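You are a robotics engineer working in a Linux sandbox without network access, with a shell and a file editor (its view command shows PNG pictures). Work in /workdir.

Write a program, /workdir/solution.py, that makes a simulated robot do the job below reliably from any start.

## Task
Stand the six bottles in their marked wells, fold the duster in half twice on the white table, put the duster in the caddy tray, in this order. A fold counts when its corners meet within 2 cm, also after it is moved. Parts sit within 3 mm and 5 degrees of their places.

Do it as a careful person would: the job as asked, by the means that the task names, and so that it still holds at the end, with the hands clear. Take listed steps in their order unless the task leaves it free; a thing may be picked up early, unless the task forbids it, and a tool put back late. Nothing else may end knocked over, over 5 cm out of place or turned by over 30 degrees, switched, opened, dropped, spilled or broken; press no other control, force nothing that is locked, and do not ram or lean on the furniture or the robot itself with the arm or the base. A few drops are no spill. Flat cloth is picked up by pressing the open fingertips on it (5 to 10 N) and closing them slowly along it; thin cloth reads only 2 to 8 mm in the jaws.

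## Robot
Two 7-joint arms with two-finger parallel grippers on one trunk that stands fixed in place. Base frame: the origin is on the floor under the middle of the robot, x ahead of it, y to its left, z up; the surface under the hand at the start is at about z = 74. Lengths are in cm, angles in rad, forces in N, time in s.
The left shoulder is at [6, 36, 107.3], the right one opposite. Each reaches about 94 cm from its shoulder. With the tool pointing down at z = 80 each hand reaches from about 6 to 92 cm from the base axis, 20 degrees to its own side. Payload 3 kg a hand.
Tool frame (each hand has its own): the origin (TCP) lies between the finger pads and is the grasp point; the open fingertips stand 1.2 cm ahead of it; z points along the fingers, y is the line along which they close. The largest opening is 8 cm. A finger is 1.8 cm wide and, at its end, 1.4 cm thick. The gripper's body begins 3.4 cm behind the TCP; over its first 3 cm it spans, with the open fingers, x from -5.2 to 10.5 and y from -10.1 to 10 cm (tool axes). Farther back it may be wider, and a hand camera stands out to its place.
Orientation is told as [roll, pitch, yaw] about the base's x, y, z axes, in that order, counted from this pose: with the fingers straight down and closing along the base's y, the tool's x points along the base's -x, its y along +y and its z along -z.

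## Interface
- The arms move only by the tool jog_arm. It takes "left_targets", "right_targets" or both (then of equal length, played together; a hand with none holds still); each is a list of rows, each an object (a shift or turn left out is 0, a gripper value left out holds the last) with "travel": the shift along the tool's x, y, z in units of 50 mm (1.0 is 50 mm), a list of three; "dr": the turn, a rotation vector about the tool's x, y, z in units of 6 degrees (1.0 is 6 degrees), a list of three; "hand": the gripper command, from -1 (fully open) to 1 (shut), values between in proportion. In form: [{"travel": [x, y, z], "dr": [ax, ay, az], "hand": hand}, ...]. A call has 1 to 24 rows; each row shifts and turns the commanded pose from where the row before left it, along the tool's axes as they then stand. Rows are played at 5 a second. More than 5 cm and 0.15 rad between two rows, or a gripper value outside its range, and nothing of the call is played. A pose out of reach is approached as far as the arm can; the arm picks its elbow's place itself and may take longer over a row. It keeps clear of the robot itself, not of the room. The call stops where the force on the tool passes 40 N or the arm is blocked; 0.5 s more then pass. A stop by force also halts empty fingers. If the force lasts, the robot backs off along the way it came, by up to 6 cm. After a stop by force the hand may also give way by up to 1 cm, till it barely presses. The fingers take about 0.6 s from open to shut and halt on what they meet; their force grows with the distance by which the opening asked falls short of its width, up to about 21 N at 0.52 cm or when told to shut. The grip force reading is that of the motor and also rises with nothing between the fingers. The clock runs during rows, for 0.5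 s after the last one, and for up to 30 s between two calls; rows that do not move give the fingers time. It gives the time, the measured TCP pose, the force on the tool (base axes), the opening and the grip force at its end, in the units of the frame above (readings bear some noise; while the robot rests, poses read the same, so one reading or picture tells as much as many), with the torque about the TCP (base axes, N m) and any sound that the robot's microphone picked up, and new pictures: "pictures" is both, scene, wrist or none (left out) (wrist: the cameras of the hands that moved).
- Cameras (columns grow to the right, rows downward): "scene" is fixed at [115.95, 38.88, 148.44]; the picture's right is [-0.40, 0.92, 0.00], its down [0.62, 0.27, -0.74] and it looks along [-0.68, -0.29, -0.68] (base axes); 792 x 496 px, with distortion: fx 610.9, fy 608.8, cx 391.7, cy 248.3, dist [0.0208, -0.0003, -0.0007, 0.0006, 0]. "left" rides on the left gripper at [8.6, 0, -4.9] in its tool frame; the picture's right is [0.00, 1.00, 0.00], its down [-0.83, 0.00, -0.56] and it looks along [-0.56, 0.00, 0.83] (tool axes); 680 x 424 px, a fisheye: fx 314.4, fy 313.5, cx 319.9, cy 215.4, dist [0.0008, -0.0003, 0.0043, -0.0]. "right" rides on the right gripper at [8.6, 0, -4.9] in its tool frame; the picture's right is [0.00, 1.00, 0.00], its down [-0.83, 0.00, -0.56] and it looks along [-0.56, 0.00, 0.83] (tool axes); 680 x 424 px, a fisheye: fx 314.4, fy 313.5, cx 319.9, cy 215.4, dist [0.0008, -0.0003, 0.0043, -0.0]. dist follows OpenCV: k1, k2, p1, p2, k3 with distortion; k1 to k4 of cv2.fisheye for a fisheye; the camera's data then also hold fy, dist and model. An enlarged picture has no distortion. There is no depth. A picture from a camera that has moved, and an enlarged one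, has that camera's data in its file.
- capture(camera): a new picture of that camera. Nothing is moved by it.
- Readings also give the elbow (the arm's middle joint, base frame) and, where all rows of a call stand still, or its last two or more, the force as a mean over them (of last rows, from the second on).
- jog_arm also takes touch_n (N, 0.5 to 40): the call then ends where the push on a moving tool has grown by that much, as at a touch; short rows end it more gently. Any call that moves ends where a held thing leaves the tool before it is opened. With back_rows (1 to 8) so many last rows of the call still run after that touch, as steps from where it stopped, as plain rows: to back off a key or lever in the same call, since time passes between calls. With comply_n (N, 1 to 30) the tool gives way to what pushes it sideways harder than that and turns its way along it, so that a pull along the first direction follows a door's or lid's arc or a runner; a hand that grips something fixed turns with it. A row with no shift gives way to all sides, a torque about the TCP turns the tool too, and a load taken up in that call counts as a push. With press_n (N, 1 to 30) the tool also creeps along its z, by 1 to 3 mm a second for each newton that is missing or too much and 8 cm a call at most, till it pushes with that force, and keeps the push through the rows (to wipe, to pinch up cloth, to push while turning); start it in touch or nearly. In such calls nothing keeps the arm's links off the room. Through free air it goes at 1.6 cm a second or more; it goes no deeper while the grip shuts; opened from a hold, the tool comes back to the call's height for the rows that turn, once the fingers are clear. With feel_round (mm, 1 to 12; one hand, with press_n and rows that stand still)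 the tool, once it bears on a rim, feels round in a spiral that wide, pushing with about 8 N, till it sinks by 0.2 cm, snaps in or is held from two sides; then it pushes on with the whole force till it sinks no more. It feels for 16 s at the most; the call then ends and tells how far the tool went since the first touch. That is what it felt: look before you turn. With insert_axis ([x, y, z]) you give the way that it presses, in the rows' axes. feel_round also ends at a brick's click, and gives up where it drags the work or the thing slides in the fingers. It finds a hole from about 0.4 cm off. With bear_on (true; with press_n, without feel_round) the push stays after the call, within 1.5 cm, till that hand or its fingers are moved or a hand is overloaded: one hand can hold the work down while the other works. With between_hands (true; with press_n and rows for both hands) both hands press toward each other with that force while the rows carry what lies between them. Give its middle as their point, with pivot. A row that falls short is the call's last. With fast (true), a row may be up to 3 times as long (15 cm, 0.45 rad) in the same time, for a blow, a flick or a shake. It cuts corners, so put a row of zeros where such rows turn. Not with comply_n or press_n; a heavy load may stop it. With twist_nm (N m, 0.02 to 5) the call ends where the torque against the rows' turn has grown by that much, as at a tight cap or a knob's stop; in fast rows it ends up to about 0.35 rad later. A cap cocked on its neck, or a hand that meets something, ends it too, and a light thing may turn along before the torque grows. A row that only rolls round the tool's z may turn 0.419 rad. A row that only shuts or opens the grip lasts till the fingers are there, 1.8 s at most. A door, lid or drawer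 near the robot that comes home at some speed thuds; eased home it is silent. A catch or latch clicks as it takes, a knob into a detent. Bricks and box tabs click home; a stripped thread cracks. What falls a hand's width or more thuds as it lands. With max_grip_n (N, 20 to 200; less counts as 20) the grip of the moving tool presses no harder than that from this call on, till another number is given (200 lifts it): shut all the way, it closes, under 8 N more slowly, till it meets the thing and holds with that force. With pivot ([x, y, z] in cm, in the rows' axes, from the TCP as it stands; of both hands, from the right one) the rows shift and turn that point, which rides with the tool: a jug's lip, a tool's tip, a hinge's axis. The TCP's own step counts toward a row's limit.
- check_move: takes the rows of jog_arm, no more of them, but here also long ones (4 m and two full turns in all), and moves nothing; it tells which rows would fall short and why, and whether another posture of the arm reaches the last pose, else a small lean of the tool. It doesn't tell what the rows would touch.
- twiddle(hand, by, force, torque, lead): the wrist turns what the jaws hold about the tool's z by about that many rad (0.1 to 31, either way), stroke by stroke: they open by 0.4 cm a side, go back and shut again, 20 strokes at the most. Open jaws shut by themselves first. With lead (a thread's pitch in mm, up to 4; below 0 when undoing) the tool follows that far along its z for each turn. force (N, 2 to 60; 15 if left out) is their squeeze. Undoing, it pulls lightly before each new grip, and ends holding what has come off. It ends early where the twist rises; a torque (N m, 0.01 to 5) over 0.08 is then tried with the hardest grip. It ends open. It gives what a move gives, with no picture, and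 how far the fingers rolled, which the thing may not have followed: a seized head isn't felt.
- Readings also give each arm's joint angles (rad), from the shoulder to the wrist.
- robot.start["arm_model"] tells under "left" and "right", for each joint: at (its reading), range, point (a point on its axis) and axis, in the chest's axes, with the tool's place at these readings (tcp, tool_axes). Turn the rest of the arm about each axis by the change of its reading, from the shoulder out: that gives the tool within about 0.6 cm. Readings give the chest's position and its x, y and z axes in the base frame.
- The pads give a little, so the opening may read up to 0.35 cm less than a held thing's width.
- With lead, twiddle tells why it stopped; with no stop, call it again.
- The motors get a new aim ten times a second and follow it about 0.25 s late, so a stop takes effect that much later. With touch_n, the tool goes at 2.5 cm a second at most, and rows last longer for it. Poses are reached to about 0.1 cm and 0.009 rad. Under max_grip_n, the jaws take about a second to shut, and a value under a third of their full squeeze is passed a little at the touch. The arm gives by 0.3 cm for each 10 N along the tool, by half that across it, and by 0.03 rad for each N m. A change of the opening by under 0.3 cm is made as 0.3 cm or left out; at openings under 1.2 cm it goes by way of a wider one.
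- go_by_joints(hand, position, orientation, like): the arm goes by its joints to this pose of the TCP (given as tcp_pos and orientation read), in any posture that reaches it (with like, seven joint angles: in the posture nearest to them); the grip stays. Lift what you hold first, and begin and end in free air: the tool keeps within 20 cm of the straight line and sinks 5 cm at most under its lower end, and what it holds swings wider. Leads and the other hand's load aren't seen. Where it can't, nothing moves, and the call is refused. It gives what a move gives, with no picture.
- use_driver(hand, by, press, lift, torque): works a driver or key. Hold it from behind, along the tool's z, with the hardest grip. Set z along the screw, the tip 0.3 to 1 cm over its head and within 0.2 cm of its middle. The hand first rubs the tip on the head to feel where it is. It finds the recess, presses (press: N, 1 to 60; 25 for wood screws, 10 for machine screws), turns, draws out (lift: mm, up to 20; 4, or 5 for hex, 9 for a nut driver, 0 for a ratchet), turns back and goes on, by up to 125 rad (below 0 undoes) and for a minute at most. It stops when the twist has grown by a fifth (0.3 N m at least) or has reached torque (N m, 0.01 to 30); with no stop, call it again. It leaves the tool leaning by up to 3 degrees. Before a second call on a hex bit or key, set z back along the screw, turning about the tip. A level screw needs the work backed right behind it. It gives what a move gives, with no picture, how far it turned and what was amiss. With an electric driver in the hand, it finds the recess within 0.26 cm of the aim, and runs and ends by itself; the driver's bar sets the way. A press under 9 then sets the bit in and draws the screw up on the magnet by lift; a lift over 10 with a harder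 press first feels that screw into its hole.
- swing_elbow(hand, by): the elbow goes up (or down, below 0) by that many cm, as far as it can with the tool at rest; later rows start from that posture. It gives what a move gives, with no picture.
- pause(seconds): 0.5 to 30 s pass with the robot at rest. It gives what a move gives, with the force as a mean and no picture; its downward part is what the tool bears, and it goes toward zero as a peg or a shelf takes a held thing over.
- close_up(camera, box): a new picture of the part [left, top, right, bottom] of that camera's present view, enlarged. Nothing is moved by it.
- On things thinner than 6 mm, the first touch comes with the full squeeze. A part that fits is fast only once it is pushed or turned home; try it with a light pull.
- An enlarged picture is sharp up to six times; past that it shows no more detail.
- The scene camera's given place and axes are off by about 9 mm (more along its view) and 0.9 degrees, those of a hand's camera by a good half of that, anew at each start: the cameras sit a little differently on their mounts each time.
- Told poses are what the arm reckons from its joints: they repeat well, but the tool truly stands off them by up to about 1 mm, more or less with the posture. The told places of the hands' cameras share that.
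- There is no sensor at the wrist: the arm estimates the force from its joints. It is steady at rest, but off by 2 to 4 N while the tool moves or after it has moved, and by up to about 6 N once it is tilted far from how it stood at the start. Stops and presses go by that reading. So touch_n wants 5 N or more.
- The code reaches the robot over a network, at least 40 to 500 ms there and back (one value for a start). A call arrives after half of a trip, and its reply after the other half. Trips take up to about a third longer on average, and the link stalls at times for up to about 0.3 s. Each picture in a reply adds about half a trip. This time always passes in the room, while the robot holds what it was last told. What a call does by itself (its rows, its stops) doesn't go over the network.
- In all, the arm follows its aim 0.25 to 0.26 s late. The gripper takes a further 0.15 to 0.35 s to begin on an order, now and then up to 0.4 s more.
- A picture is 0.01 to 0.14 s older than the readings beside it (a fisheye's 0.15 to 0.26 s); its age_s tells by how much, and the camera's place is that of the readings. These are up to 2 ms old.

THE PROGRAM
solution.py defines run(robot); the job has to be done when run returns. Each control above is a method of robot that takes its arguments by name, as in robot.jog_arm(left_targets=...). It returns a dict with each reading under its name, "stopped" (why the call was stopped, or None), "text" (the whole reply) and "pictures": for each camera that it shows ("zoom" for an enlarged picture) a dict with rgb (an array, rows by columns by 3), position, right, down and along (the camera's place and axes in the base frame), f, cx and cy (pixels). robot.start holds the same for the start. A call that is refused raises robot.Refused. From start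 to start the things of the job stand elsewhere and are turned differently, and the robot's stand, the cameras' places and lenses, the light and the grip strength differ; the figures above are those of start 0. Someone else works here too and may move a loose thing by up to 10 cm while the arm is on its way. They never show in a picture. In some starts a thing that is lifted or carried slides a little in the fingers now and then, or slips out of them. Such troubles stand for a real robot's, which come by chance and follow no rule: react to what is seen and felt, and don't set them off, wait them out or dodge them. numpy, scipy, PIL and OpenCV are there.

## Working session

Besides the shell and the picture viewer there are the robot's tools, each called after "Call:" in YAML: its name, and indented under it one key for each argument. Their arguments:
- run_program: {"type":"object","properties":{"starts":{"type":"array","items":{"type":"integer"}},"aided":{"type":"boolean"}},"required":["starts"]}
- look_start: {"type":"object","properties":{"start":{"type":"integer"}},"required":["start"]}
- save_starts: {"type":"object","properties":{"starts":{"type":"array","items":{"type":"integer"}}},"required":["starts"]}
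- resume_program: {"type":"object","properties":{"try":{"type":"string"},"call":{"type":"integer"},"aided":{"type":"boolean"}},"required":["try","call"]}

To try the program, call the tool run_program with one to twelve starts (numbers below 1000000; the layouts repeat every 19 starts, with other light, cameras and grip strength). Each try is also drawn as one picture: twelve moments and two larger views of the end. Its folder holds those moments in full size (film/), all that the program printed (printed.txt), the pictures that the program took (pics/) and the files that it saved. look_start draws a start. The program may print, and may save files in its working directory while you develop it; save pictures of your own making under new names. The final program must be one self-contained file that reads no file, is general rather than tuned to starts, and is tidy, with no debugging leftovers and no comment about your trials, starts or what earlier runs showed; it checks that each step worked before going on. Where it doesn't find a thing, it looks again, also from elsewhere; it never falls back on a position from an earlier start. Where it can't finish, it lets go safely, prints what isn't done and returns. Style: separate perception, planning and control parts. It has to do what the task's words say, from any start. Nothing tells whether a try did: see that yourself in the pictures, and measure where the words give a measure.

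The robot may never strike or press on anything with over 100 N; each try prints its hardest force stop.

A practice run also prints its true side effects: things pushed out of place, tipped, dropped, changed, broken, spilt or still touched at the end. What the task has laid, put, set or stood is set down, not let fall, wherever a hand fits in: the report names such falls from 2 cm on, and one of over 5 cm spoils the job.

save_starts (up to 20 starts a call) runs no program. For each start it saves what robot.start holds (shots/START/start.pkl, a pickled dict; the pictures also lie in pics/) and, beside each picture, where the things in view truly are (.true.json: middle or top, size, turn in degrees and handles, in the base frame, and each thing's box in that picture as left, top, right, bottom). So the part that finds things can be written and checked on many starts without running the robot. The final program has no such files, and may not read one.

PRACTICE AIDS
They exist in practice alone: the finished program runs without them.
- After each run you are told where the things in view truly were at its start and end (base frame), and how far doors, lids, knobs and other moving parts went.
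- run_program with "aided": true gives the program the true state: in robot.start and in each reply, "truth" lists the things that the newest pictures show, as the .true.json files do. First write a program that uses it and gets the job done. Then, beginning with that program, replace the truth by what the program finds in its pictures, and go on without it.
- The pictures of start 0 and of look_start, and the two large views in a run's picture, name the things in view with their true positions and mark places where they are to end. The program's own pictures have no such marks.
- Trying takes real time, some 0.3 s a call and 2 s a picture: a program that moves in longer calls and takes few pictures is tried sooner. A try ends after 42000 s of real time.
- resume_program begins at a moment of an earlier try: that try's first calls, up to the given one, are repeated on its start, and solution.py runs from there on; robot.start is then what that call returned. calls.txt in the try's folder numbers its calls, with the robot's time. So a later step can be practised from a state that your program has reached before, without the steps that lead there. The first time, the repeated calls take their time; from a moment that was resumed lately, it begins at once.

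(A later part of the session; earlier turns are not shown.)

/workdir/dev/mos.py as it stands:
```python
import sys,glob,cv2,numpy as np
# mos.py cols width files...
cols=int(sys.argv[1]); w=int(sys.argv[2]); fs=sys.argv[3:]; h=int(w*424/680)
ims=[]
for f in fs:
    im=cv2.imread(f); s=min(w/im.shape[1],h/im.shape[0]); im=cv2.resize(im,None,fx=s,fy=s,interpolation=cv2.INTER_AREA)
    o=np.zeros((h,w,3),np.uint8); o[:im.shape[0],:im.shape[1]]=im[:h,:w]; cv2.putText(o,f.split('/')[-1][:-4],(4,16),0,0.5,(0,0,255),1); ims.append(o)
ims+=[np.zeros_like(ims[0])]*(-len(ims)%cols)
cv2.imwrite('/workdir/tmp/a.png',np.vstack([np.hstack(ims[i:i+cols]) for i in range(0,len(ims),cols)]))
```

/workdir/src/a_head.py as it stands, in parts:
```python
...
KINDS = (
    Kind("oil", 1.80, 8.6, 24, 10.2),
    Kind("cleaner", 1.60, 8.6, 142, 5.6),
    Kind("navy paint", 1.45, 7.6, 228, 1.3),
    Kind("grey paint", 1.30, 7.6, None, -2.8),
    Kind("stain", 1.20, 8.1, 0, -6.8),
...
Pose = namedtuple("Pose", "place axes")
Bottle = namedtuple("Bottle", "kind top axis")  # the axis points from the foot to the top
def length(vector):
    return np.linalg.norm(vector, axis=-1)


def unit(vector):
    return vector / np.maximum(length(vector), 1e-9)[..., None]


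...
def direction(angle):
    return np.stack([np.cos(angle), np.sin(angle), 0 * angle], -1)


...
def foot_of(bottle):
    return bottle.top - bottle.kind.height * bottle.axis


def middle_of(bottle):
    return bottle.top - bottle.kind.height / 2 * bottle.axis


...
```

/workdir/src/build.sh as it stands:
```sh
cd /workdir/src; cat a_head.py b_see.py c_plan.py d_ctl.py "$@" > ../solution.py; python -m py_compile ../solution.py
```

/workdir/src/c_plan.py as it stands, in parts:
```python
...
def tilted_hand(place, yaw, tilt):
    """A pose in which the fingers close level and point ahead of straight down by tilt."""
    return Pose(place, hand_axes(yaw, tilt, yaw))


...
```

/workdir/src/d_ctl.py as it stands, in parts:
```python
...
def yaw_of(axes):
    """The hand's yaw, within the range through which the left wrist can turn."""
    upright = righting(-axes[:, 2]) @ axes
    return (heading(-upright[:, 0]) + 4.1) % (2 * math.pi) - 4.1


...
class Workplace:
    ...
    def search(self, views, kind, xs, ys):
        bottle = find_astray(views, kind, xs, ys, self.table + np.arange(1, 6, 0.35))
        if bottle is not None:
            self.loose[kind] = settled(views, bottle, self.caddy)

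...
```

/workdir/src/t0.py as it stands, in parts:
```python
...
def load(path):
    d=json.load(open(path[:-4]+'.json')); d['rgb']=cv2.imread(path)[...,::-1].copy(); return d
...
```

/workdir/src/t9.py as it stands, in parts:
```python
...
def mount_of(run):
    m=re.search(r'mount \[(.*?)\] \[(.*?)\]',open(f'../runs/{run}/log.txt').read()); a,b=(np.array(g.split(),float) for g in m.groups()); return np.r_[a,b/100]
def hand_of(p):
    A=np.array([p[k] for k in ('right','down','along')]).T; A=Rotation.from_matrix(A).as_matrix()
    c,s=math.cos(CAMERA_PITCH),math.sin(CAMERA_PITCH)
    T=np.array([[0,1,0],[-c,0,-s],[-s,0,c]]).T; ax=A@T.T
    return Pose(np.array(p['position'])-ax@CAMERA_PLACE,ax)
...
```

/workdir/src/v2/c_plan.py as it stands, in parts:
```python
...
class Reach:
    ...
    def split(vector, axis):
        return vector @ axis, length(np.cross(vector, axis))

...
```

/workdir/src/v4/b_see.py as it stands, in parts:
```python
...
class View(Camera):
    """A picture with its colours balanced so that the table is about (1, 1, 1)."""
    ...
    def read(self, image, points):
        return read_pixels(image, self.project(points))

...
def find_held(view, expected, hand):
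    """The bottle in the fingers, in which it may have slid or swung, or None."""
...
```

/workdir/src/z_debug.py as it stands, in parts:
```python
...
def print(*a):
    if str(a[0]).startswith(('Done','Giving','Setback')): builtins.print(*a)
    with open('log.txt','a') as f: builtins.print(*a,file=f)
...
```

```bash
cd /workdir; cat runs/043_start28/log.txt | cut -c1-240; ls runs/043_start28/pics | grep png | tr '\n' ' '
```

```text
[3] rest right [ 47.94 -37.97 111.91] [0.07, -0.428, -0.105, 2.384, -0.044, 1.182, -0.01]
[27] mount [ 0.1   0.12 -0.68] [ 0.47 -0.1   0.11] [39.42  3.31 -0.   77.02] [39.5, 3.3, 75.5]
[41] survey edge 28.056399449020464 [0.281, 0.548, -0.225, 1.567, 0.138, 1.038, -1.55]
    oil [69.06 19.5  78.32] [0. 0. 1.] err [ 0.16 -0.2   0.02] tilt 0
    cleaner [57.6  18.71 78.32] [0. 0. 1.] err [-0.1   0.01  0.02] tilt 0
    navy paint [34.78 24.27 77.82] [0. 0. 1.] err [-0.12 -0.03  0.02] tilt 0
    grey paint [83.66 20.7  77.82] [0. 0. 1.] err [ 0.16 -0.1   0.02] tilt 0
    stain [75.07 22.31 78.07] [0. 0. 1.] err [ 0.07 -0.09  0.07] tilt 0
    glue [52.46 23.86 78.32] [0. 0. 1.] err [-0.04 -0.14  0.02] tilt 0
[47] sight navy paint (array([34.9 , 24.3 , 78.82]), 'yaw', 0.0, 'z', array([ 0.,  0., -1.])) err [-0.    0.    0.02] tilt 0
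[54] inward [ 0. -5.] to 8.8
[57] took navy paint [-0.23 -0.16 -2.84] [-0.15 -0.11  4.76] 2.86 err [0.11 0.03 0.02] tilt 0
[61] held dtop [-0.01  0.03  0.02] dfoot [0.06 0.02 0.02] err [ 0.09 -0.04  0.  ] tilt 1 2.86
[71] lowered True [-0.02 -0.09 -2.4 ]
[78] sight grey paint (array([83.54, 20.81, 79.17]), 'yaw', 0.0, 'z', array([ 0.,  0., -1.])) err [0.04 0.01 0.02] tilt 0
[85] inward [ -7.5  -12.99] to 20.4
[88] took grey paint [-0.11 -0.13 -2.6 ] [-0.04 -0.13  5.  ] 2.03 err [ 0.11 -0.03  0.02] tilt 0
[94] held dtop [0.   0.02 1.63] dfoot [-0.93 -0.19  1.58] err [-0.65 -0.05  0.8 ] tilt 3 2.03
[102]   HIT [0.04 0.01 2.6 ]
[102] lowered False [ 0.04  0.01 -0.5 ]
[106] held dtop [-0.11  0.03  0.07] dfoot [0.24 0.03 0.1 ] err [-0.52 -0.06  0.86] tilt 7 2.03
[114]   HIT [-0.01 -0.05  2.37]
[114] lowered False [-0.01 -0.05 -0.73]
[118] held dtop [-0.09 -0.    0.06] dfoot [0.22 0.05 0.08] err [-0.45 -0.01  0.72] tilt 7 2.02
[126]   HIT [-0.05  0.01  2.2 ]
[126] lowered False [-0.05  0.01 -0.9 ]
[130] held dtop [-0.06 -0.01  0.03] dfoot [0.15 0.02 0.03] err [-0.48 -0.02  0.7 ] tilt 6 2.02
[133]   stop stopped in row 4 (left hand): the held thing left the tool; the commanded pose is now the  [36.26 13.95 86.9 ] [1.9, -0.5, 0.7] 0.0
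[133] SETBACK ('the hand lost what it held',) [(array([36.26, 13.95, 86.9 ]), [0.627, -0.079, 0.003, 2.801, -0.028, 0.429, 0.651], 0.0), (array([ 48.1 , -37.94, 111.95]), [0.07, -0.424, -0.103, 2.379, -0.045, 1.183, -0.007], 8.0)]
Setback: the hand lost what it held
[138] rest left [ 50.03  34.   106.11] [0.408, -0.325, -0.344, 2.426, -0.133, 1.031, 0.15]
[170] wells 1 [39.35  3.31 -0.   77.02]
[170] survey edge 28.106399449020603 [1.183, -0.545, -1.0, 2.861, -0.463, 0.593, -0.939]
    oil [68.98 19.52 78.32] [0. 0. 1.] err [ 0.08 -0.18  0.02] tilt 0
    cleaner [57.37 18.65 78.32] [0. 0. 1.] err [-0.33 -0.05  0.02] tilt 0
    stain [75.05 22.3  78.07] [0. 0. 1.] err [ 0.05 -0.1   0.07] tilt 0
    glue [52.42 23.87 78.32] [0. 0. 1.] err [-0.08 -0.13  0.02] tilt 0
[191] rest left [ 50.1   33.97 106.01] [0.737, -0.387, -0.653, 2.424, -0.264, 1.047, 0.255]
[194] sight glue (array([52.53, 23.98, 79.82]), 'yaw', 0.0, 'z', array([ 0.,  0., -1.])) err [ 0.03 -0.02  0.02] tilt 0
[202] inward [-0.87 -4.92] to 9.2
[204] took glue [-0.16 -0.17 -2.85] [-0.   -0.03  5.75] 2.05 err [0.12 0.02 0.02] tilt 1
[208] held dtop [ 0.   -0.01  0.01] dfoot [ 0.03 -0.04  0.  ] err [ 0.12 -0.06 -0.06] tilt 1 2.05
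[218] lowered True [ 0.07 -0.02 -2.4 ]
[226] sight stain (array([75.09, 22.39, 79.32]), 'yaw', 0.0, 'z', array([-0.15, -0.  , -0.99])) err [ 0.09 -0.01  0.07] tilt 0
[233] inward [ -5.13 -14.1 ] to 19.9
[236] took stain [ 0.32 -0.17 -2.87] [-0.7  -0.15  5.16] 2.37 err [ 0.17  0.01 -0.03] tilt 0
[241] held dtop [0.01 0.05 0.03] dfoot [-0.02  0.04  0.02] err [ 0.11 -0.01 -0.02] tilt 1 2.37
[252] lowered True [ 0.04  0.06 -2.42]
[258] sight cleaner (array([57.71, 18.75, 79.82]), 'yaw', 0.0, 'z', array([ 0.,  0., -1.])) err [0.01 0.05 0.02] tilt 0
[266] inward [ -1.91 -10.83] to 20.3
[268] took cleaner [-0.24 -0.17 -2.83] [-0.05 -0.1   5.77] 3.06 err [ 0.13 -0.01  0.02] tilt 0
[272] held dtop [-0.    0.03  0.03] dfoot [0.03 0.02 0.02] err [ 0.13 -0.02 -0.06] tilt 1 3.06
[282] lowered True [ 0.08 -0.06 -2.44]
[291] rest left [ 49.99  34.06 105.96] [0.019, -0.309, 0.023, 2.436, 0.007, 1.014, 0.038]
[295] sight oil (array([68.93, 19.71, 79.82]), 'yaw', 0.0, 'z', array([ 0.,  0., -1.])) err [0.03 0.01 0.02] tilt 0
[303] inward [ -4.1  -11.28] to 19.8
[306] took oil [-0.15 -0.17 -2.85] [-0.05 -0.1   5.75] 3.48 err [0.08 0.07 0.02] tilt 0
[310] held dtop [0.01 0.03 0.02] dfoot [0.01 0.03 0.02] err [ 0.11 -0.03 -0.01] tilt 1 3.48
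[320] lowered True [ 0.08  0.01 -2.37]
[327] wells 5 [39.2   3.25  0.   77.02]
[327] SETBACK ('the grey paint bottle was not found',) [(array([39.23, 22.48, 92.96]), [0.436, -0.346, -0.098, 2.876, 0.304, 0.557, -1.485], 4.98), (array([ 48.08, -37.93, 111.96]), [0.068, -0.422, -0.101, 2.379, -0.045, 1.183, -0.007], 8.0
Setback: the grey paint bottle was not found
[333] rest left [ 50.14  33.97 105.97] [-0.087, -0.305, 0.127, 2.428, 0.042, 1.019, 0.014]
[365] wells 5 [39.21  3.23  0.   77.02]
[365] survey edge 28.05639944902074 [0.682, -0.367, -0.377, 2.882, 0.115, 0.539, -1.344]
    grey paint [ 54.93 -18.72  74.93] [-0.03 -0.82  0.57] err [ 28.43 -43.82  -0.37] tilt 90
[365]   cannot follow [ 54.89 -19.54  75.88] 1.53 [ 0.01  0.3  -0.96]
[365]   cannot follow [ 54.89 -19.54  75.88] 1.23 [ 0.1   0.28 -0.96]
[365] rescue grey paint (np.float64(1.5), array([ 54.89, -19.54,  75.67]), 1.53, array([ 0.,  0., -1.]), 4.0)
[398] SETBACK ('the grey paint bottle is no longer where it was',) [(array([ 48.51, -18.71,  91.12]), [1.18, 0.637, -0.323, 1.606, 0.227, 0.935, 0.784], 4.98), (array([ 48.08, -37.94, 111.96]), [0.068, -0.424, -0.101, 2.379, -0.045, 1.183, 
Setback: the grey paint bottle is no longer where it was
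[413] rest left [ 49.98  34.04 105.88] [0.85, -0.429, -0.754, 2.429, -0.337, 1.054, 0.314]
[444] wells 5 [39.25  3.17 -0.   77.02]
[444] survey edge 28.056399449020887 [2.519, 0.604, -2.093, 2.8, 0.997, 0.88, -1.962]
[473] rest left [ 50.02  34.05 106.  ] [0.024, -0.309, 0.019, 2.435, 0.003, 1.014, 0.044]
[478] wells 5 [39.23  3.22  0.   77.02]
[478] SETBACK ('the grey paint bottle was not found',) [(array([39.18, 22.29, 93.06]), [0.527, -0.351, -0.197, 2.876, 0.244, 0.557, -1.435], 4.98), (array([ 48.05, -37.95, 111.97]), [0.068, -0.424, -0.101, 2.379, -0.044, 1.183, -0.007], 8.0
Setback: the grey paint bottle was not found
[484] rest left [ 50.08  33.92 106.03] [0.002, -0.307, 0.042, 2.431, 0.016, 1.018, 0.035]
[514] wells 5 [39.21  3.21  0.   77.02]
[514] survey edge 28.05639944902103 [0.764, -0.386, -0.475, 2.885, 0.044, 0.536, -1.286]
[535] wells 5 [39.19  3.24  0.   77.02]
[535] SETBACK ('the grey paint bottle was not found',) [(array([39.28, 22.3 , 92.92]), [0.77, -0.377, -0.482, 2.88, 0.047, 0.536, -1.302], 4.98), (array([ 48.04, -37.95, 111.97]), [0.066, -0.424, -0.101, 2.379, -0.044, 1.185, -0.007], 8.0)]
Setback: the grey paint bottle was not found
[541] rest left [ 50.04  33.95 105.99] [0.236, -0.314, -0.182, 2.435, -0.063, 1.014, 0.096]
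[571] wells 5 [39.21  3.26  0.   77.02]
[571] survey edge 28.05639944902117 [1.011, -0.45, -0.78, 2.876, -0.208, 0.553, -1.119]
[589] wells 5 [39.19  3.24  0.   77.02]
[589] SETBACK ('the grey paint bottle was not found',) [(array([39.19, 22.33, 92.97]), [1.005, -0.449, -0.773, 2.876, -0.216, 0.552, -1.119], 4.98), (array([ 48.05, -37.95, 111.97]), [0.066, -0.424, -0.099, 2.379, -0.044, 1.185, -0.009], 8.
Setback: the grey paint bottle was not found
[595] rest left [ 49.95  33.97 106.01] [0.517, -0.342, -0.445, 2.431, -0.176, 1.03, 0.192]
Giving up, as the grey paint bottle was not found. Not done: standing the grey paint bottle in its well, the first fold, the second fold, putting the duster in the tray.
000_left.png 000_right.png 000_scene.png 005_left.png 008_left.png 011_left.png 013_left.png 016_left.png 019_left.png 021_left.png 024_left.png 027_left.png 032_left.png 036_left.png 048_left.png 053_left.png 057_left.png 067_left.png 075_left.png 084_left.png 093_left.png 095_left.png 097_left.png 100_left.png 103_left.png 105_left.png 108_left.png 113_left.png 118_left.png 121_left.png 132_left.png 136_left.png 140_left.png 150_left.png 154_left.png 158_left.png 171_left.png 176_left.png 179_left.png 189_left.png 195_left.png 197_left.png 199_left.png 201_left.png 204_left.png 206_left.png 208_left.png 214_left.png 217_left.png 219_left.png 225_left.png 227_left.png 229_left.png 232_left.png 234_left.png 236_left.png 238_left.png 244_left.png 249_left.png 252_left.png 254_left.png 256_left.png 258_left.png 260_left.png 262_left.png 265_left.png 270_left.png 272_left.png 274_left.png 276_left.png 278_left.png 281_left.png 283_left.png 285_left.png 
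```

```bash
cd /workdir; P=runs/043_start9513/pics; python dev/mos.py 2 680 $P/093_left.png $P/111_left.png $P/113_left.png $P/116_left.png $P/125_left.png $P/208_left.png; cp tmp/a.png tmp/b.png; P=runs/043_start28/pics; python dev/mos.py 2 680 $P/195_left.png $P/197_left.png $P/201_left.png $P/204_left.png $P/206_left.png $P/208_left.png
```

```text
(no output)
```

View /workdir/tmp/b.png

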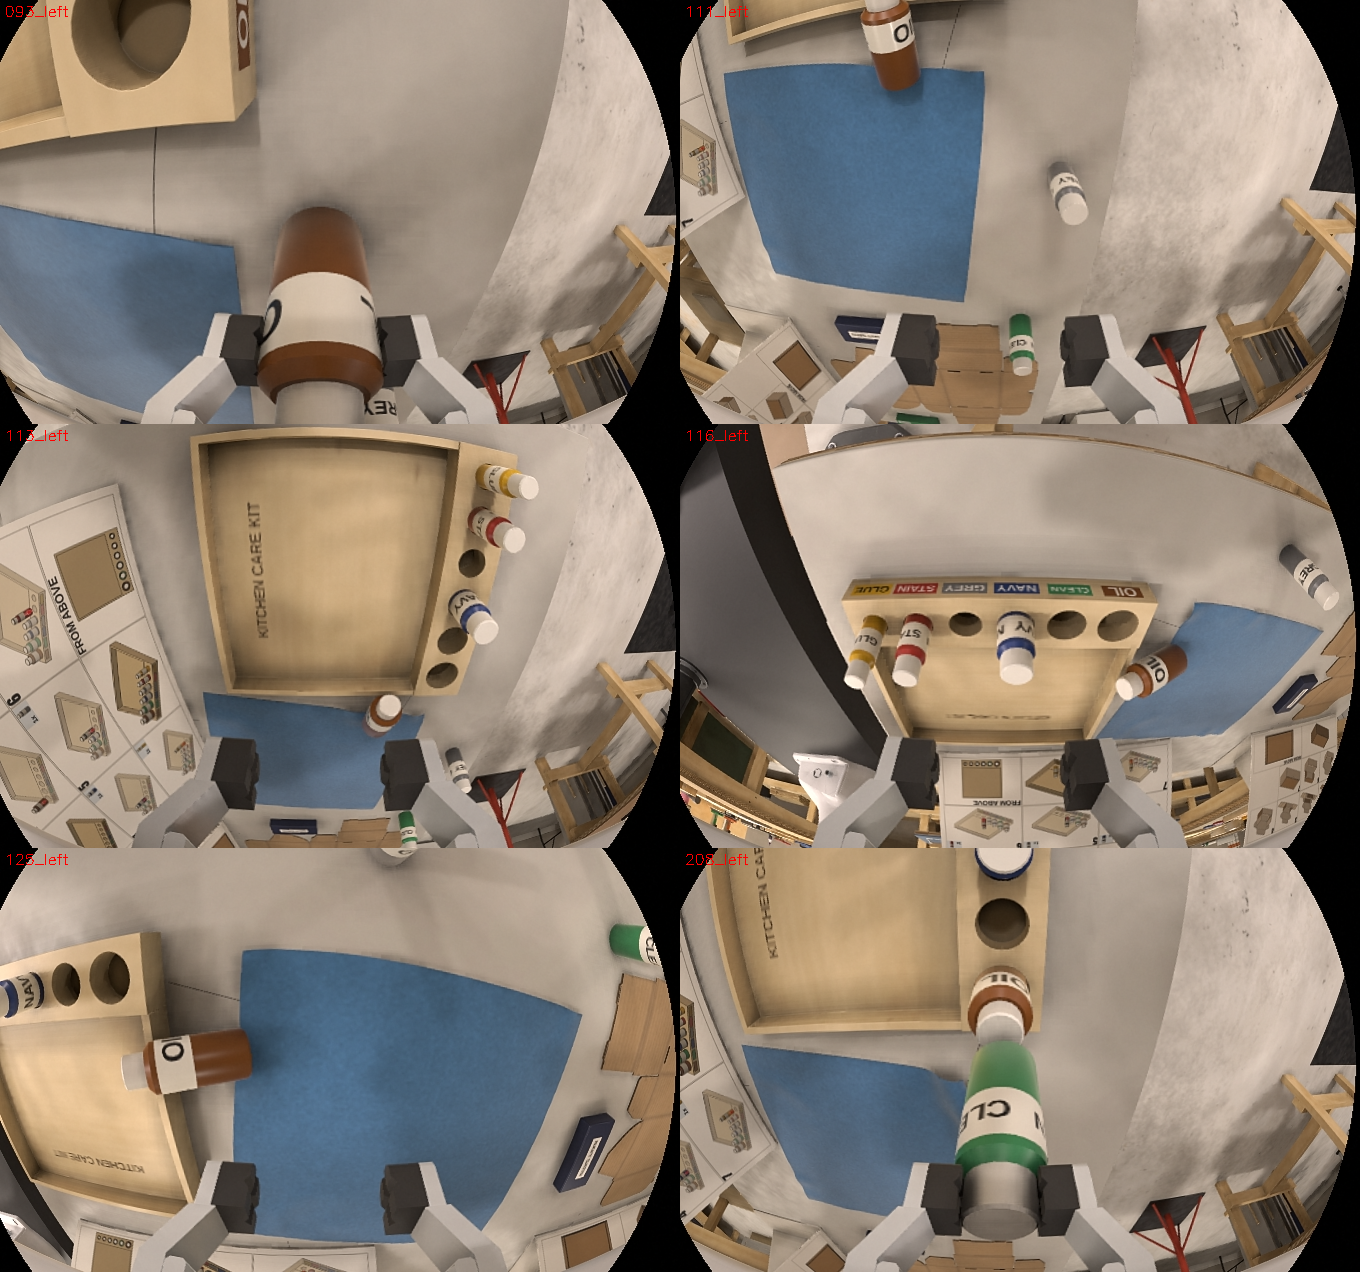

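View /workdir/tmp/a.png

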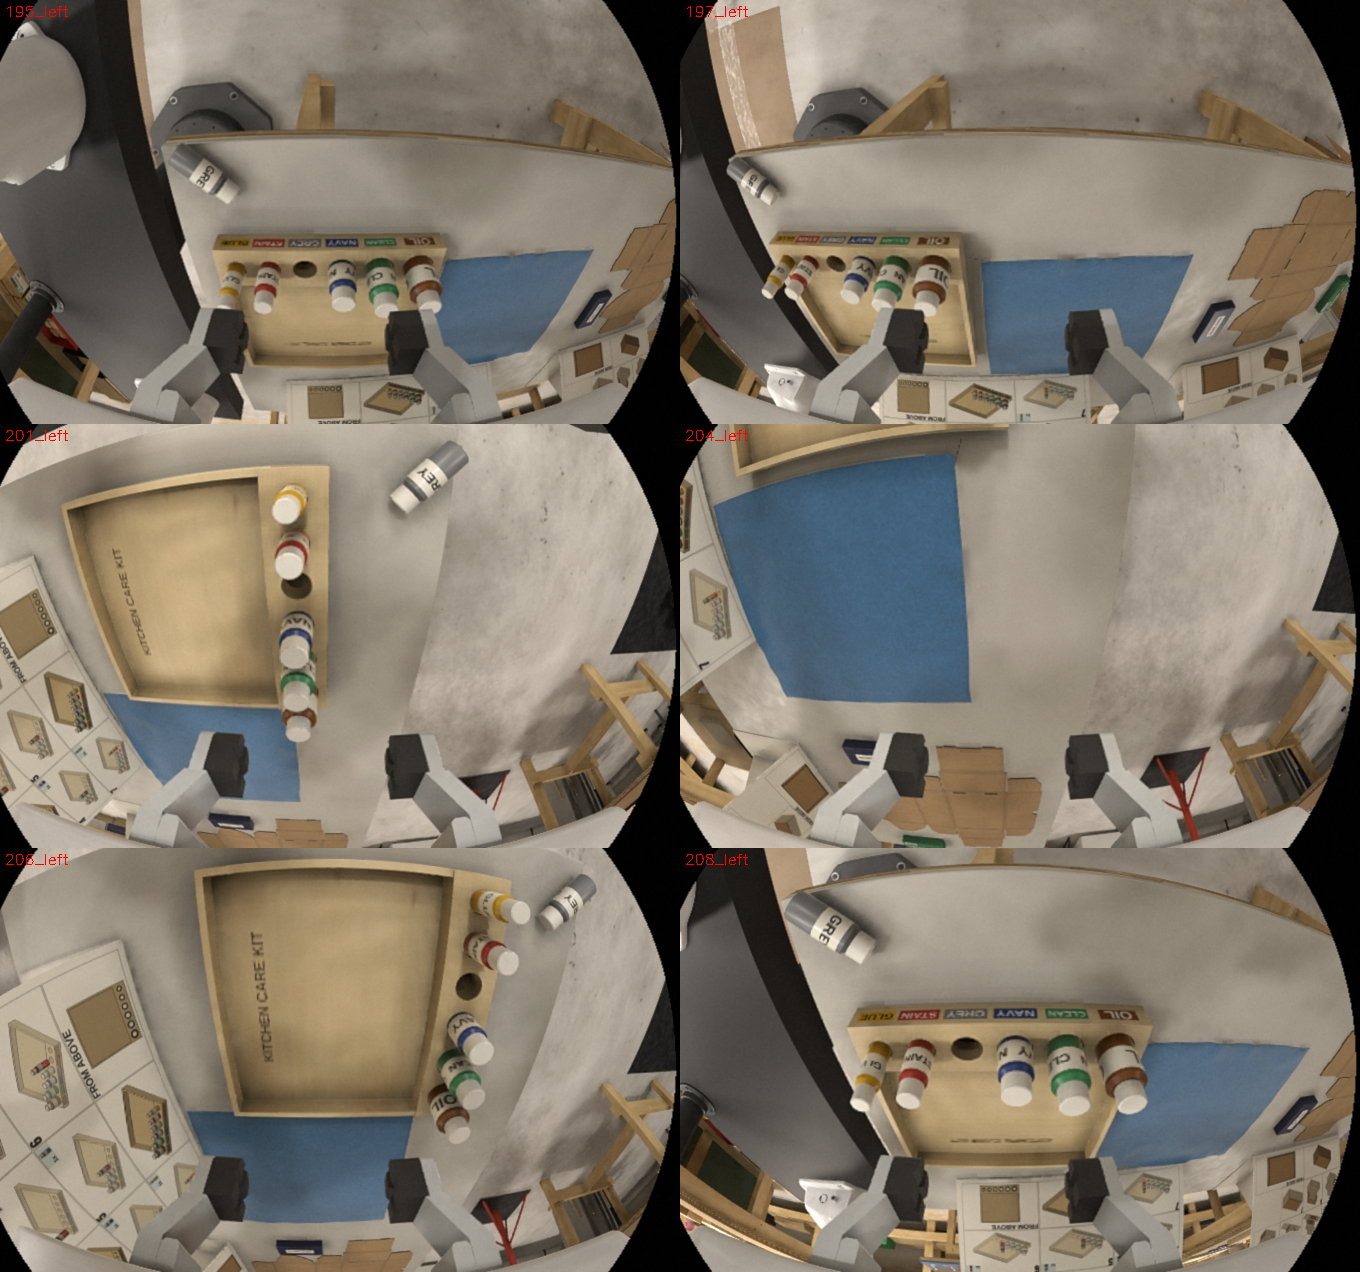

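```bash
cd /workdir; P=runs/043_start9513/pics; python dev/mos.py 3 453 $P/127_left.png $P/146_left.png $P/150_left.png $P/154_left.png $P/164_left.png $P/168_left.png $P/172_left.png $P/182_left.png $P/186_left.png $P/217_left.png $P/220_left.png $P/225_left.png; sed -n 125,146p runs/043_start9513/calls.txt | cut -c1-220; cat src/t12.py src/t15.py
```

```text
125 244.4 s jog_arm
126 245.6 s jog_arm
127 246.6 s jog_arm
128 250.4 s jog_arm
129 251.6 s jog_arm
130 252.8 s jog_arm
131 255.0 s jog_arm
132 256.2 s jog_arm
133 257.2 s jog_arm
134 260.0 s jog_arm
135 261.2 s jog_arm
136 262.4 s jog_arm
137 265.5 s jog_arm
138 268.7 s jog_arm
139 269.9 s jog_arm
140 271.4 s jog_arm
141 273.0 s jog_arm
142 274.2 s jog_arm
143 275.2 s jog_arm
144 279.0 s jog_arm
145 280.2 s jog_arm
146 281.4 s jog_arm
from t9 import *
import time
for run,k,truth,y0,sel in (('037_start2034',2,(34.7,25.0),0,None),('037_start9513',1,(90.3,13.8),0,None),('037_start19003',5,(49.1,23.2),5,None)):
    m=mount_of(run); fs=sorted(glob.glob(f'../runs/{run}/pics/*left.png'))[-5:]
    views=[View(load(f),m) for f in fs]; print(run,[v.place.round() for v in views])
    t=time.time(); b=find_astray(views,KINDS[k],np.arange(18,102,.3),np.arange(y0-20,y0+29,.3),np.arange(75,80.1,.35))
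    print(time.time()-t,b and (middle_of(b),b.axis),truth)
    c=Caddy(39.5,y0+3.3,0,77)
    if b: b=settled(views,b,c); print(middle_of(b),b.axis)
    for kk in KINDS:
        b=find_astray(views,kk,np.arange(18,102,.3),np.arange(y0-20,y0+29,.3),np.arange(75,80.1,.35)); print('  ',kk.name,b and (middle_of(b),b.axis))
    print(find_filled_caddy(views[0],c._replace(x=44,y=c.y-4),KINDS))
from t9 import *
run='039_start24'; m=mount_of(run); k=KINDS[2]; b=standing(k,np.array([42.25,33.36,74.05]))
span=np.arange(-13,13,.3)
for ns in (('029','032','035'),('051','054','057'),('173','175','177'),('194','196','198'),('215','217','219')):
    views=[View(load(f'../runs/{run}/pics/{n}_left.png'),m) for n in ns]
    xs,ys,zs=42.26+span,33.37+span,74.06+np.arange(1,6,.35)
    region=np.vstack([grid(xs,ys,z) for z in zs]); colours=[bottle_colours(v,k) for v in views]
    votes=sum(np.nan_to_num(v.read(c[...,2]*ramp(c[...,0],.75,.55),region)) for v,c in zip(views,colours)).ravel()
    P=region.reshape(-1,3); d=length(P-(b.top-5.65*UP)); near=d<0.35
    print(ns,'votes near',votes[near].round(2),'8000th',np.sort(votes)[-8000].round(2),end=' ')
    r=find_astray(views,k,xs,ys,zs); print(r and (middle_of(r),r.axis))
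```

View /workdir/tmp/a.png

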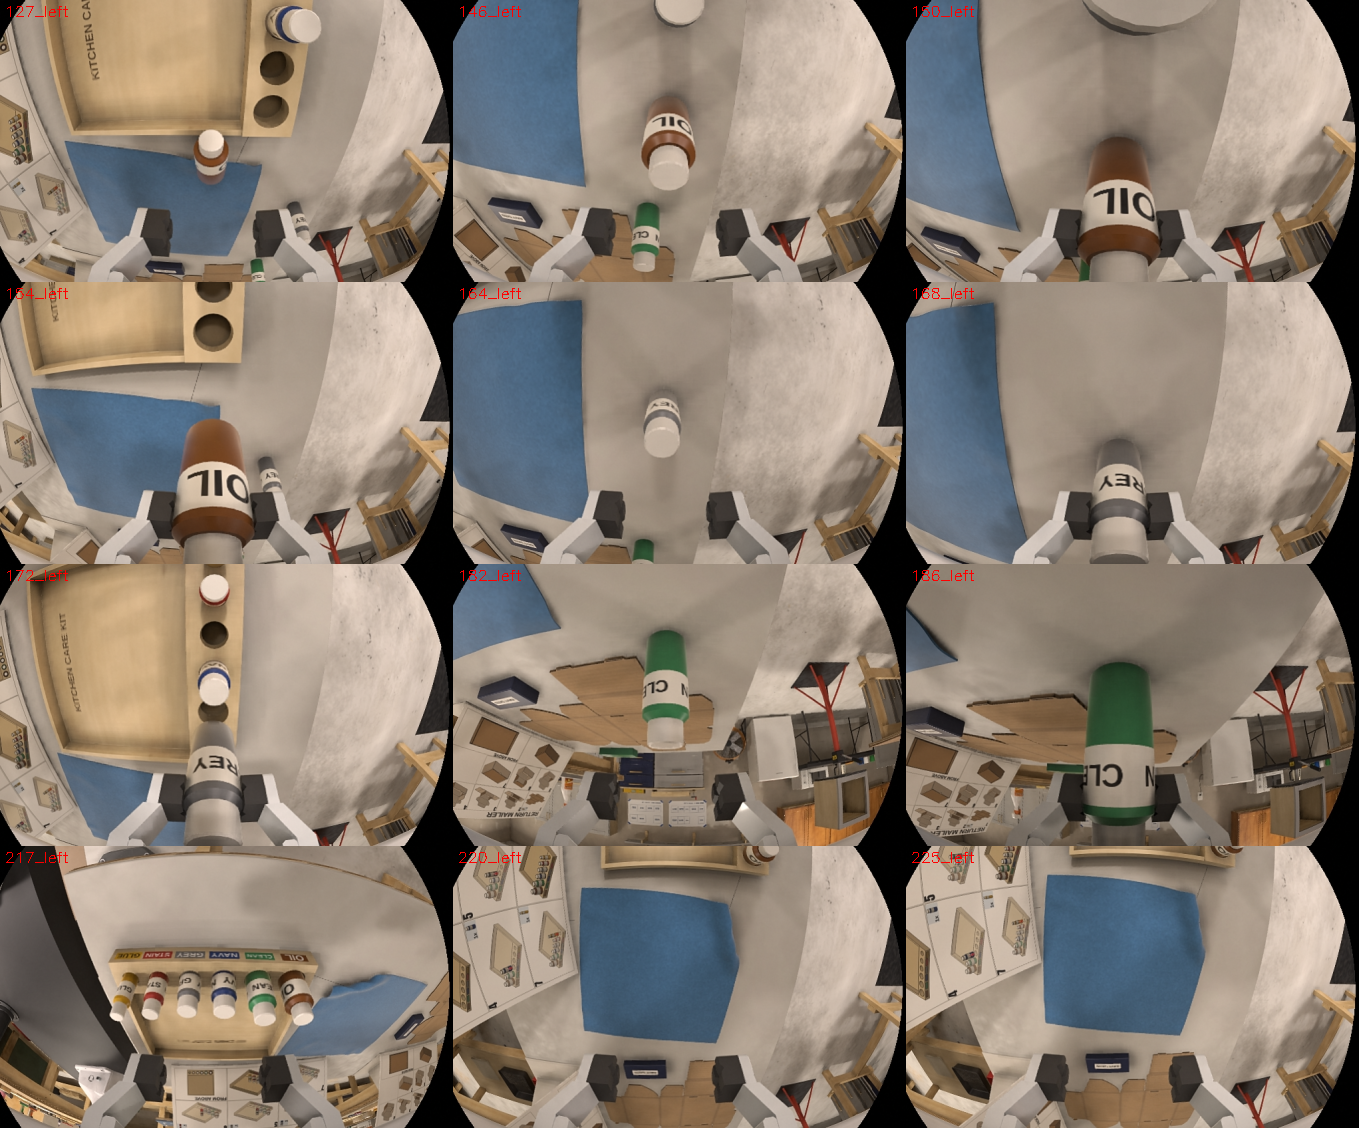

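```bash
cd /workdir; P=runs/043_start28/pics; python dev/mos.py 2 680 $P/053_left.png $P/057_left.png $P/067_left.png $P/084_left.png; grep -h "held dtop" runs/04*/log.txt runs/03[6-9]*/log.txt | awk '{gsub(/\[|\]/," "); if ($6>0.3 || $6<-0.3 || $8>0.3 || $8<-0.3) print}' | cut -c1-150; grep -l "held dtop" runs/0*/log.txt | wc -l
```

```text
 373  held dtop  -0.41  0.06  2.63  dfoot  -0.38  0.    2.63  err  0.07 0.06 0.03  tilt 1 2.06
 174  held dtop  -0.42 -0.04  2.43  dfoot  -0.61  0.44  2.39  err  0.03 0.   0.    tilt 3 1.84
 134  held dtop  -0.19 -0.02  3.22  dfoot  0.03 0.01 3.22  err   0.19 -0.06 -0.12  tilt 1 2.17
 94  held dtop  0.   0.02 1.63  dfoot  -0.93 -0.19  1.58  err  -0.65 -0.05  0.8   tilt 3 2.03
 261  held dtop  -0.06 -0.02  0.39  dfoot  -0.05 -0.05  0.39  err   0.05 -0.1  -0.02  tilt 0 2.48
 330  held dtop  -0.19  0.03  2.37  dfoot  -0.47  0.18  2.36  err  -0.16  0.09  0.17  tilt 1 2.33
 148  held dtop  0.   0.02 1.84  dfoot  -0.15  0.08  1.83  err   0.08 -0.08  0.04  tilt 0 1.91
50
```

View /workdir/tmp/a.png

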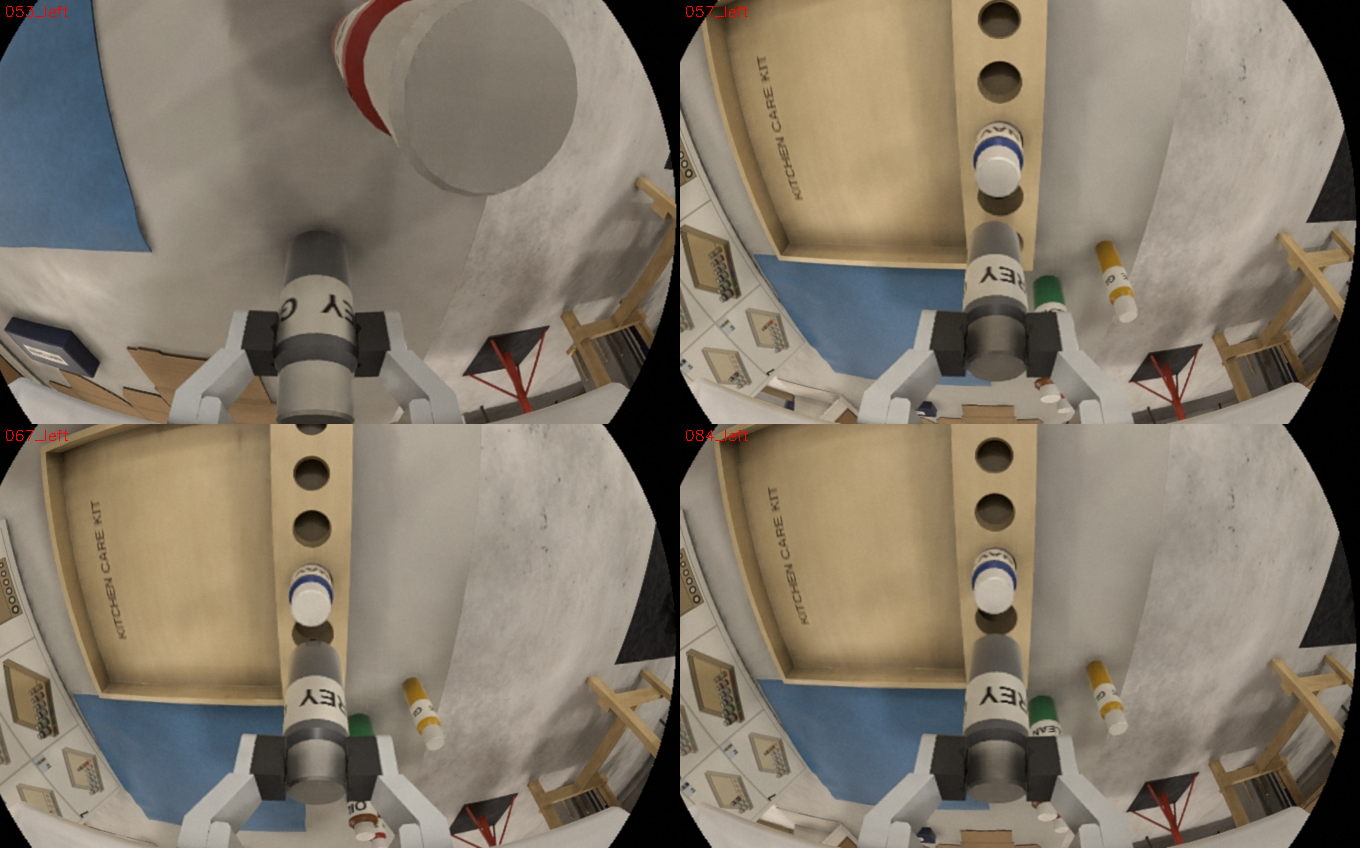

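```bash
cd /workdir; cat runs/043_start28/pics/057_left.json; echo; ls runs/043_start28 runs/043_start28/film | head -40; grep -n "held dtop" runs/04*/log.txt runs/03[6-9]*/log.txt | awk '{l=$0; gsub(/\[|\]/," "); if ($7>0.3 || $7<-0.3 || $9>0.3 || $9<-0.3) print l}' | cut -c1-170
```

```text
{"position": [33.3, 13.81, 96.11], "right": [0.0001, 1.0, -0.0037], "down": [0.8206, 0.0022, 0.5715], "along": [0.5715, -0.003, -0.8206], "f": 314.4, "cx": 319.9, "cy": 215.4, "fy": 313.5, "dist": [0.0008, -0.0003, 0.0043, -0.0], "model": "fisheye", "age_s": 0.163}
runs/043_start28:
calls.txt
film
film.png
log.txt
pics
printed.txt
solution.py

runs/043_start28/film:
00_0s.png
01_22s.png
02_52s.png
03_82s.png
04_105s.png
05_133s.png
06_168s.png
07_224s.png
08_284s.png
09_383s.png
10_491s.png
11_595s.png
runs/041_start24/log.txt:79:[373] held dtop [-0.41  0.06  2.63] dfoot [-0.38  0.    2.63] err [0.07 0.06 0.03] tilt 1 2.06
runs/043_start2034/log.txt:33:[174] held dtop [-0.42 -0.04  2.43] dfoot [-0.61  0.44  2.39] err [0.03 0.   0.  ] tilt 3 1.84
runs/043_start24/log.txt:28:[134] held dtop [-0.19 -0.02  3.22] dfoot [0.03 0.01 3.22] err [ 0.19 -0.06 -0.12] tilt 1 2.17
runs/043_start28/log.txt:18:[94] held dtop [0.   0.02 1.63] dfoot [-0.93 -0.19  1.58] err [-0.65 -0.05  0.8 ] tilt 3 2.03
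runs/043_start3804/log.txt:46:[261] held dtop [-0.06 -0.02  0.39] dfoot [-0.05 -0.05  0.39] err [ 0.05 -0.1  -0.02] tilt 0 2.48
runs/043_start9513/log.txt:68:[330] held dtop [-0.19  0.03  2.37] dfoot [-0.47  0.18  2.36] err [-0.16  0.09  0.17] tilt 1 2.33
runs/037_start3804/log.txt:27:[148] held dtop [0.   0.02 1.84] dfoot [-0.15  0.08  1.83] err [ 0.08 -0.08  0.04] tilt 0 1.91
```

```bash
cd /workdir/src; cat > t20.py <<'E'
from t9 import *
import pickle
cases=[]
num=lambda s:np.array(s.split(),float)
for run in sorted(glob.glob('../runs/043_*'))+['../runs/041_start24']:
    run=run.split('/')[-1]; m=mount_of(run); L=open(f'../runs/{run}/log.txt').read().split('\n')
    pics=[]
    for f in sorted(glob.glob(f'../runs/{run}/pics/*left.png'))[9:]:
        import json; p=json.load(open(f[:-4]+'.json')); h=hand_of(p)
        if h.axes[2,2]<-0.9 and 88<h.place[2]<96 and abs(yaw_of(h.axes))<0.1 and h.place[0]<60: pics.append((f,h))
    y0=float(re.search(r'mount \[.*?\] \[.*?\] \[(.*?)\]',open(f'../runs/{run}/log.txt').read()).group(1).split()[1])+10.5
    pics=[(f,h) for f,h in pics if abs(h.place[1]-y0)<0.9]
    took=None
    for l in L:
        t=re.search(r'took (.*?) \[(.*?)\] \[(.*?)\]',l)
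        if t: took=([k for k in KINDS if k.name==t.group(1)][0],num(t.group(2)),num(t.group(3)))
        t=re.search(r'held dtop \[(.*?)\] dfoot \[(.*?)\] err \[(.*?)\] tilt (\d+) (\S+)',l)
        if t and took:
            k,top,foot=took; took=None
            for f,h in pics:
                e=Bottle(k,h.place+h.axes@top,h.axes@unit(top-foot))
                if abs(foot_of(e)[0]-(39.5+k.well_offset+5.5))>0.6: continue
                b=find_held(View(load(f),m),e,h)
                if b is not None and abs((b.top-e.top)@h.axes-num(t.group(1))).max()<0.06:
                    cases.append((run,f,m,tuple(k),e.top,e.axis,h.place,h.axes,middle_of(b)-num(t.group(3)),int(t.group(4)),float(t.group(5)))); break
    print(run,len(cases),flush=True)
pickle.dump(cases,open('../tmp/held.pkl','wb'))
E
time python t20.py
```

```text
Traceback (most recent call last):
  File "/workdir/src/t20.py", line 23, in <module>
    b=find_held(View(load(f),m),e,h)
  File "/workdir/solution.py", line 1548, in g
    r=f(*a,**k); after(r,*a,**k); return r
                 ~~~~~^^^^^^^^^^
  File "/workdir/solution.py", line 1580, in _held
    if r is not None: print(_t(),'held dtop',(r.top-e.top)@hand.axes,'dfoot',(foot_of(r)-foot_of(e))@hand.axes,_err(r),G['arms'].gap())
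                            ~~^^
  File "/workdir/solution.py", line 1551, in _t
    def _t(): return f"[{G['arms'].state['time_s']:.0f}]"
                         ^^^^^^^^^^^^^^^
AttributeError: 'NoneType' object has no attribute 'state'

real	0m0.936s
user	0m0.858s
sys	0m0.137s
```

```bash
cd /workdir/src; sh build.sh; time python t20.py
```

```text
043_start13315 6
043_start19003 11
043_start2034 15
043_start24 15
043_start28 18
043_start31 18
043_start35 24
043_start37 24
043_start38005 24
043_start3804 24
043_start57011 26
043_start9513 27
041_start24 27
real	0m15.013s
user	0m14.206s
sys	0m0.704s
```

```bash
cd /workdir/src; sed -i 's/88<h.place\[2\]<96/86<h.place[2]<97/; s/abs(foot_of(e)\[0\]-(39.5+k.well_offset+5.5))>0.6/abs(foot_of(e)[0]-(39.5+k.well_offset+5.5))>1.0/; s/max()<0.06/max()<0.1/' t20.py; head -8 ../runs/043_start24/log.txt | cut -c1-150; grep -c held ../runs/043_start24/log.txt; ls ../runs/043_start24/pics | head -30 | tr '\n' ' '; python - <<'E'
from t9 import *
import json
for f in sorted(glob.glob('../runs/043_start24/pics/*left.png'))[9:22]:
    h=hand_of(json.load(open(f[:-4]+'.json'))); print(f[-12:],h.place.round(2),h.axes[:,2].round(2),round(yaw_of(h.axes),2))
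E
```

```text
[4] rest right [ 48.03 -38.06 111.87] [0.239, -0.438, -0.257, 2.381, -0.112, 1.187, 0.047]
[24] mount [-0.34 -0.21  0.01] [-0.83 -0.29 -0.55] [39.52 13.28 -0.01 77.03] [39.5, 13.3, 75.5]
[37] survey edge 37.98242747190292 [0.183, 0.545, -0.283, 1.58, 0.175, 1.042, -1.721]
    oil [63.35 29.09 78.33] [0. 0. 1.] err [ 0.05 -0.11  0.03] tilt 0
    cleaner [70.84 32.74 78.33] [0. 0. 1.] err [ 0.24 -0.16  0.03] tilt 0
    navy paint [42.24 33.43 77.83] [0. 0. 1.] err [0.04 0.03 0.03] tilt 0
    grey paint [88.91 34.14 77.83] [0. 0. 1.] err [ 0.21 -0.16  0.03] tilt 0
    stain [33.62 34.85 78.08] [0. 0. 1.] err [ 0.02 -0.05  0.08] tilt 0
6
000_left.json 000_left.png 000_right.json 000_right.png 000_scene.json 000_scene.png 005_left.json 005_left.png 007_left.json 007_left.png 010_left.json 010_left.png 013_left.json 013_left.png 015_left.json 015_left.png 019_left.json 019_left.png 021_left.json 021_left.png 024_left.json 024_left.png 027_left.json 027_left.png 032_left.json 032_left.png 036_left.json 036_left.png 047_left.json 047_left.png 027_left.png [43.4  33.06 85.94] [-0.14  0.04 -0.99] -0.26
032_left.png [42.33 33.34 78.78] [-0.14  0.03 -0.99] -0.26
036_left.png [46.52 23.62 91.14] [-0.15 -0.   -0.99] -0.01
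047_left.png [34.8  34.77 86.47] [-0.14 -0.   -0.99] 0.0
052_left.png [33.77 34.8  79.32] [-0.15  0.   -0.99] -0.0
056_left.png [38.38 23.9  91.8 ] [-0.15 -0.   -0.99] -0.0
067_left.png [63.43 29.19 87.  ] [ 0. -0. -1.] 0.0
072_left.png [63.49 29.2  79.91] [ 0. -0. -1.] 0.0
076_left.png [55.28 23.65 92.25] [ 0.  0. -1.] -0.01
087_left.png [70.83 32.81 87.06] [ 0. -0. -1.] 0.0
092_left.png [70.88 32.85 79.86] [ 0.01  0.   -1.  ] -0.0
096_left.png [50.75 23.81 92.33] [ 0. -0. -1.] -0.01
107_left.png [51.   31.48 87.37] [-0.25 -0.15 -0.96] 0.52
```

```bash
cd /workdir/src; cat > t20.py <<'E'
from t9 import *
import pickle,json
cases=[]
num=lambda s:np.array(s.split(),float)
for run in sorted(glob.glob('../runs/043_*'))+['../runs/041_start24']:
    run=run.split('/')[-1]; m=mount_of(run); text=open(f'../runs/{run}/log.txt').read(); L=text.split('\n')
    p=json.load(open(f'../runs/{run}/pics/000_left.json')); h0=hand_of(p)
    fs=sorted(glob.glob(f'../runs/{run}/pics/*left.png'))[9:]
    hs=[hand_of(json.load(open(f[:-4]+'.json'))) for f in fs]
    s=re.search(r"sight .*? \(array\(\[(.*?)\]\), 'yaw', (.*?), 'z', array\(\[(.*?)\]",text); g=num(s.group(1).replace(',',' ')); z=unit(num(s.group(3).replace(',',' ')))
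    hg=min(hs,key=lambda h:length(h.place-g)); yaw=float(s.group(2)); tilt=math.copysign(math.acos(-z[2]),z@direction(yaw)); tilt=round(tilt/.15)*.15
    true=tilted_hand(g,yaw,tilt)
    dR=hg.axes.T@true.axes; dp=(true.place-hg.place)@hg.axes
    hs=[Pose(h.place+h.axes@dp,h.axes@dR) for h in hs]
    y0=float(re.search(r'mount \[.*?\] \[.*?\] \[(.*?)\]',text).group(1).split()[1])+10.5
    pics=[(f,h) for f,h in zip(fs,hs) if h.axes[2,2]<-0.9 and 86<h.place[2]<97 and abs(yaw_of(h.axes))<0.1 and h.place[0]<60 and abs(h.place[1]-y0)<0.9]
    took=None
    for l in L:
        t=re.search(r'took (.*?) \[(.*?)\] \[(.*?)\]',l)
        if t: took=([k for k in KINDS if k.name==t.group(1)][0],num(t.group(2)),num(t.group(3)))
        t=re.search(r'held dtop \[(.*?)\] dfoot \[(.*?)\] err \[(.*?)\] tilt (\d+) (\S+)',l)
        if t and took:
            k,top,foot=took; took=None
            for f,h in pics:
                e=Bottle(k,h.place+h.axes@top,h.axes@unit(top-foot))
                if abs(foot_of(e)[0]-(39.5+k.well_offset+5.5))>0.6: continue
                b=find_held(View(load(f),m),e,h)
                if b is not None and abs((b.top-e.top)@h.axes-num(t.group(1))).max()<0.2:
                    cases.append((run,f,m,tuple(k),e.top,e.axis,h.place,h.axes,middle_of(b)-num(t.group(3)),int(t.group(4)),float(t.group(5)))); break
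    print(run,dp.round(2),len(cases),flush=True)
pickle.dump(cases,open('../tmp/held.pkl','wb'))
E
time python t20.py
```

```text
043_start13315 [-0.05 -0.   -0.02] 6
043_start19003 [-0.06  0.    0.02] 12
043_start2034 [-0.09 -0.08  0.03] 17
043_start24 [ 0.09 -0.01 -0.04] 23
043_start28 [-0.06  0.02 -0.03] 29
043_start31 [0.14 0.12 0.09] 35
043_start35 [0.01 0.09 0.05] 41
043_start37 [0.16 0.07 0.09] 47
043_start38005 [-0.05  0.1  -0.05] 53
043_start3804 [-0.01  0.12 -0.07] 58
043_start57011 [0.01 0.12 0.1 ] 64
043_start9513 [-0.07  0.05 -0.01] 70
041_start24 [ 0.11 -0.03  0.03] 76
real	0m14.318s
user	0m13.967s
sys	0m0.522s
```

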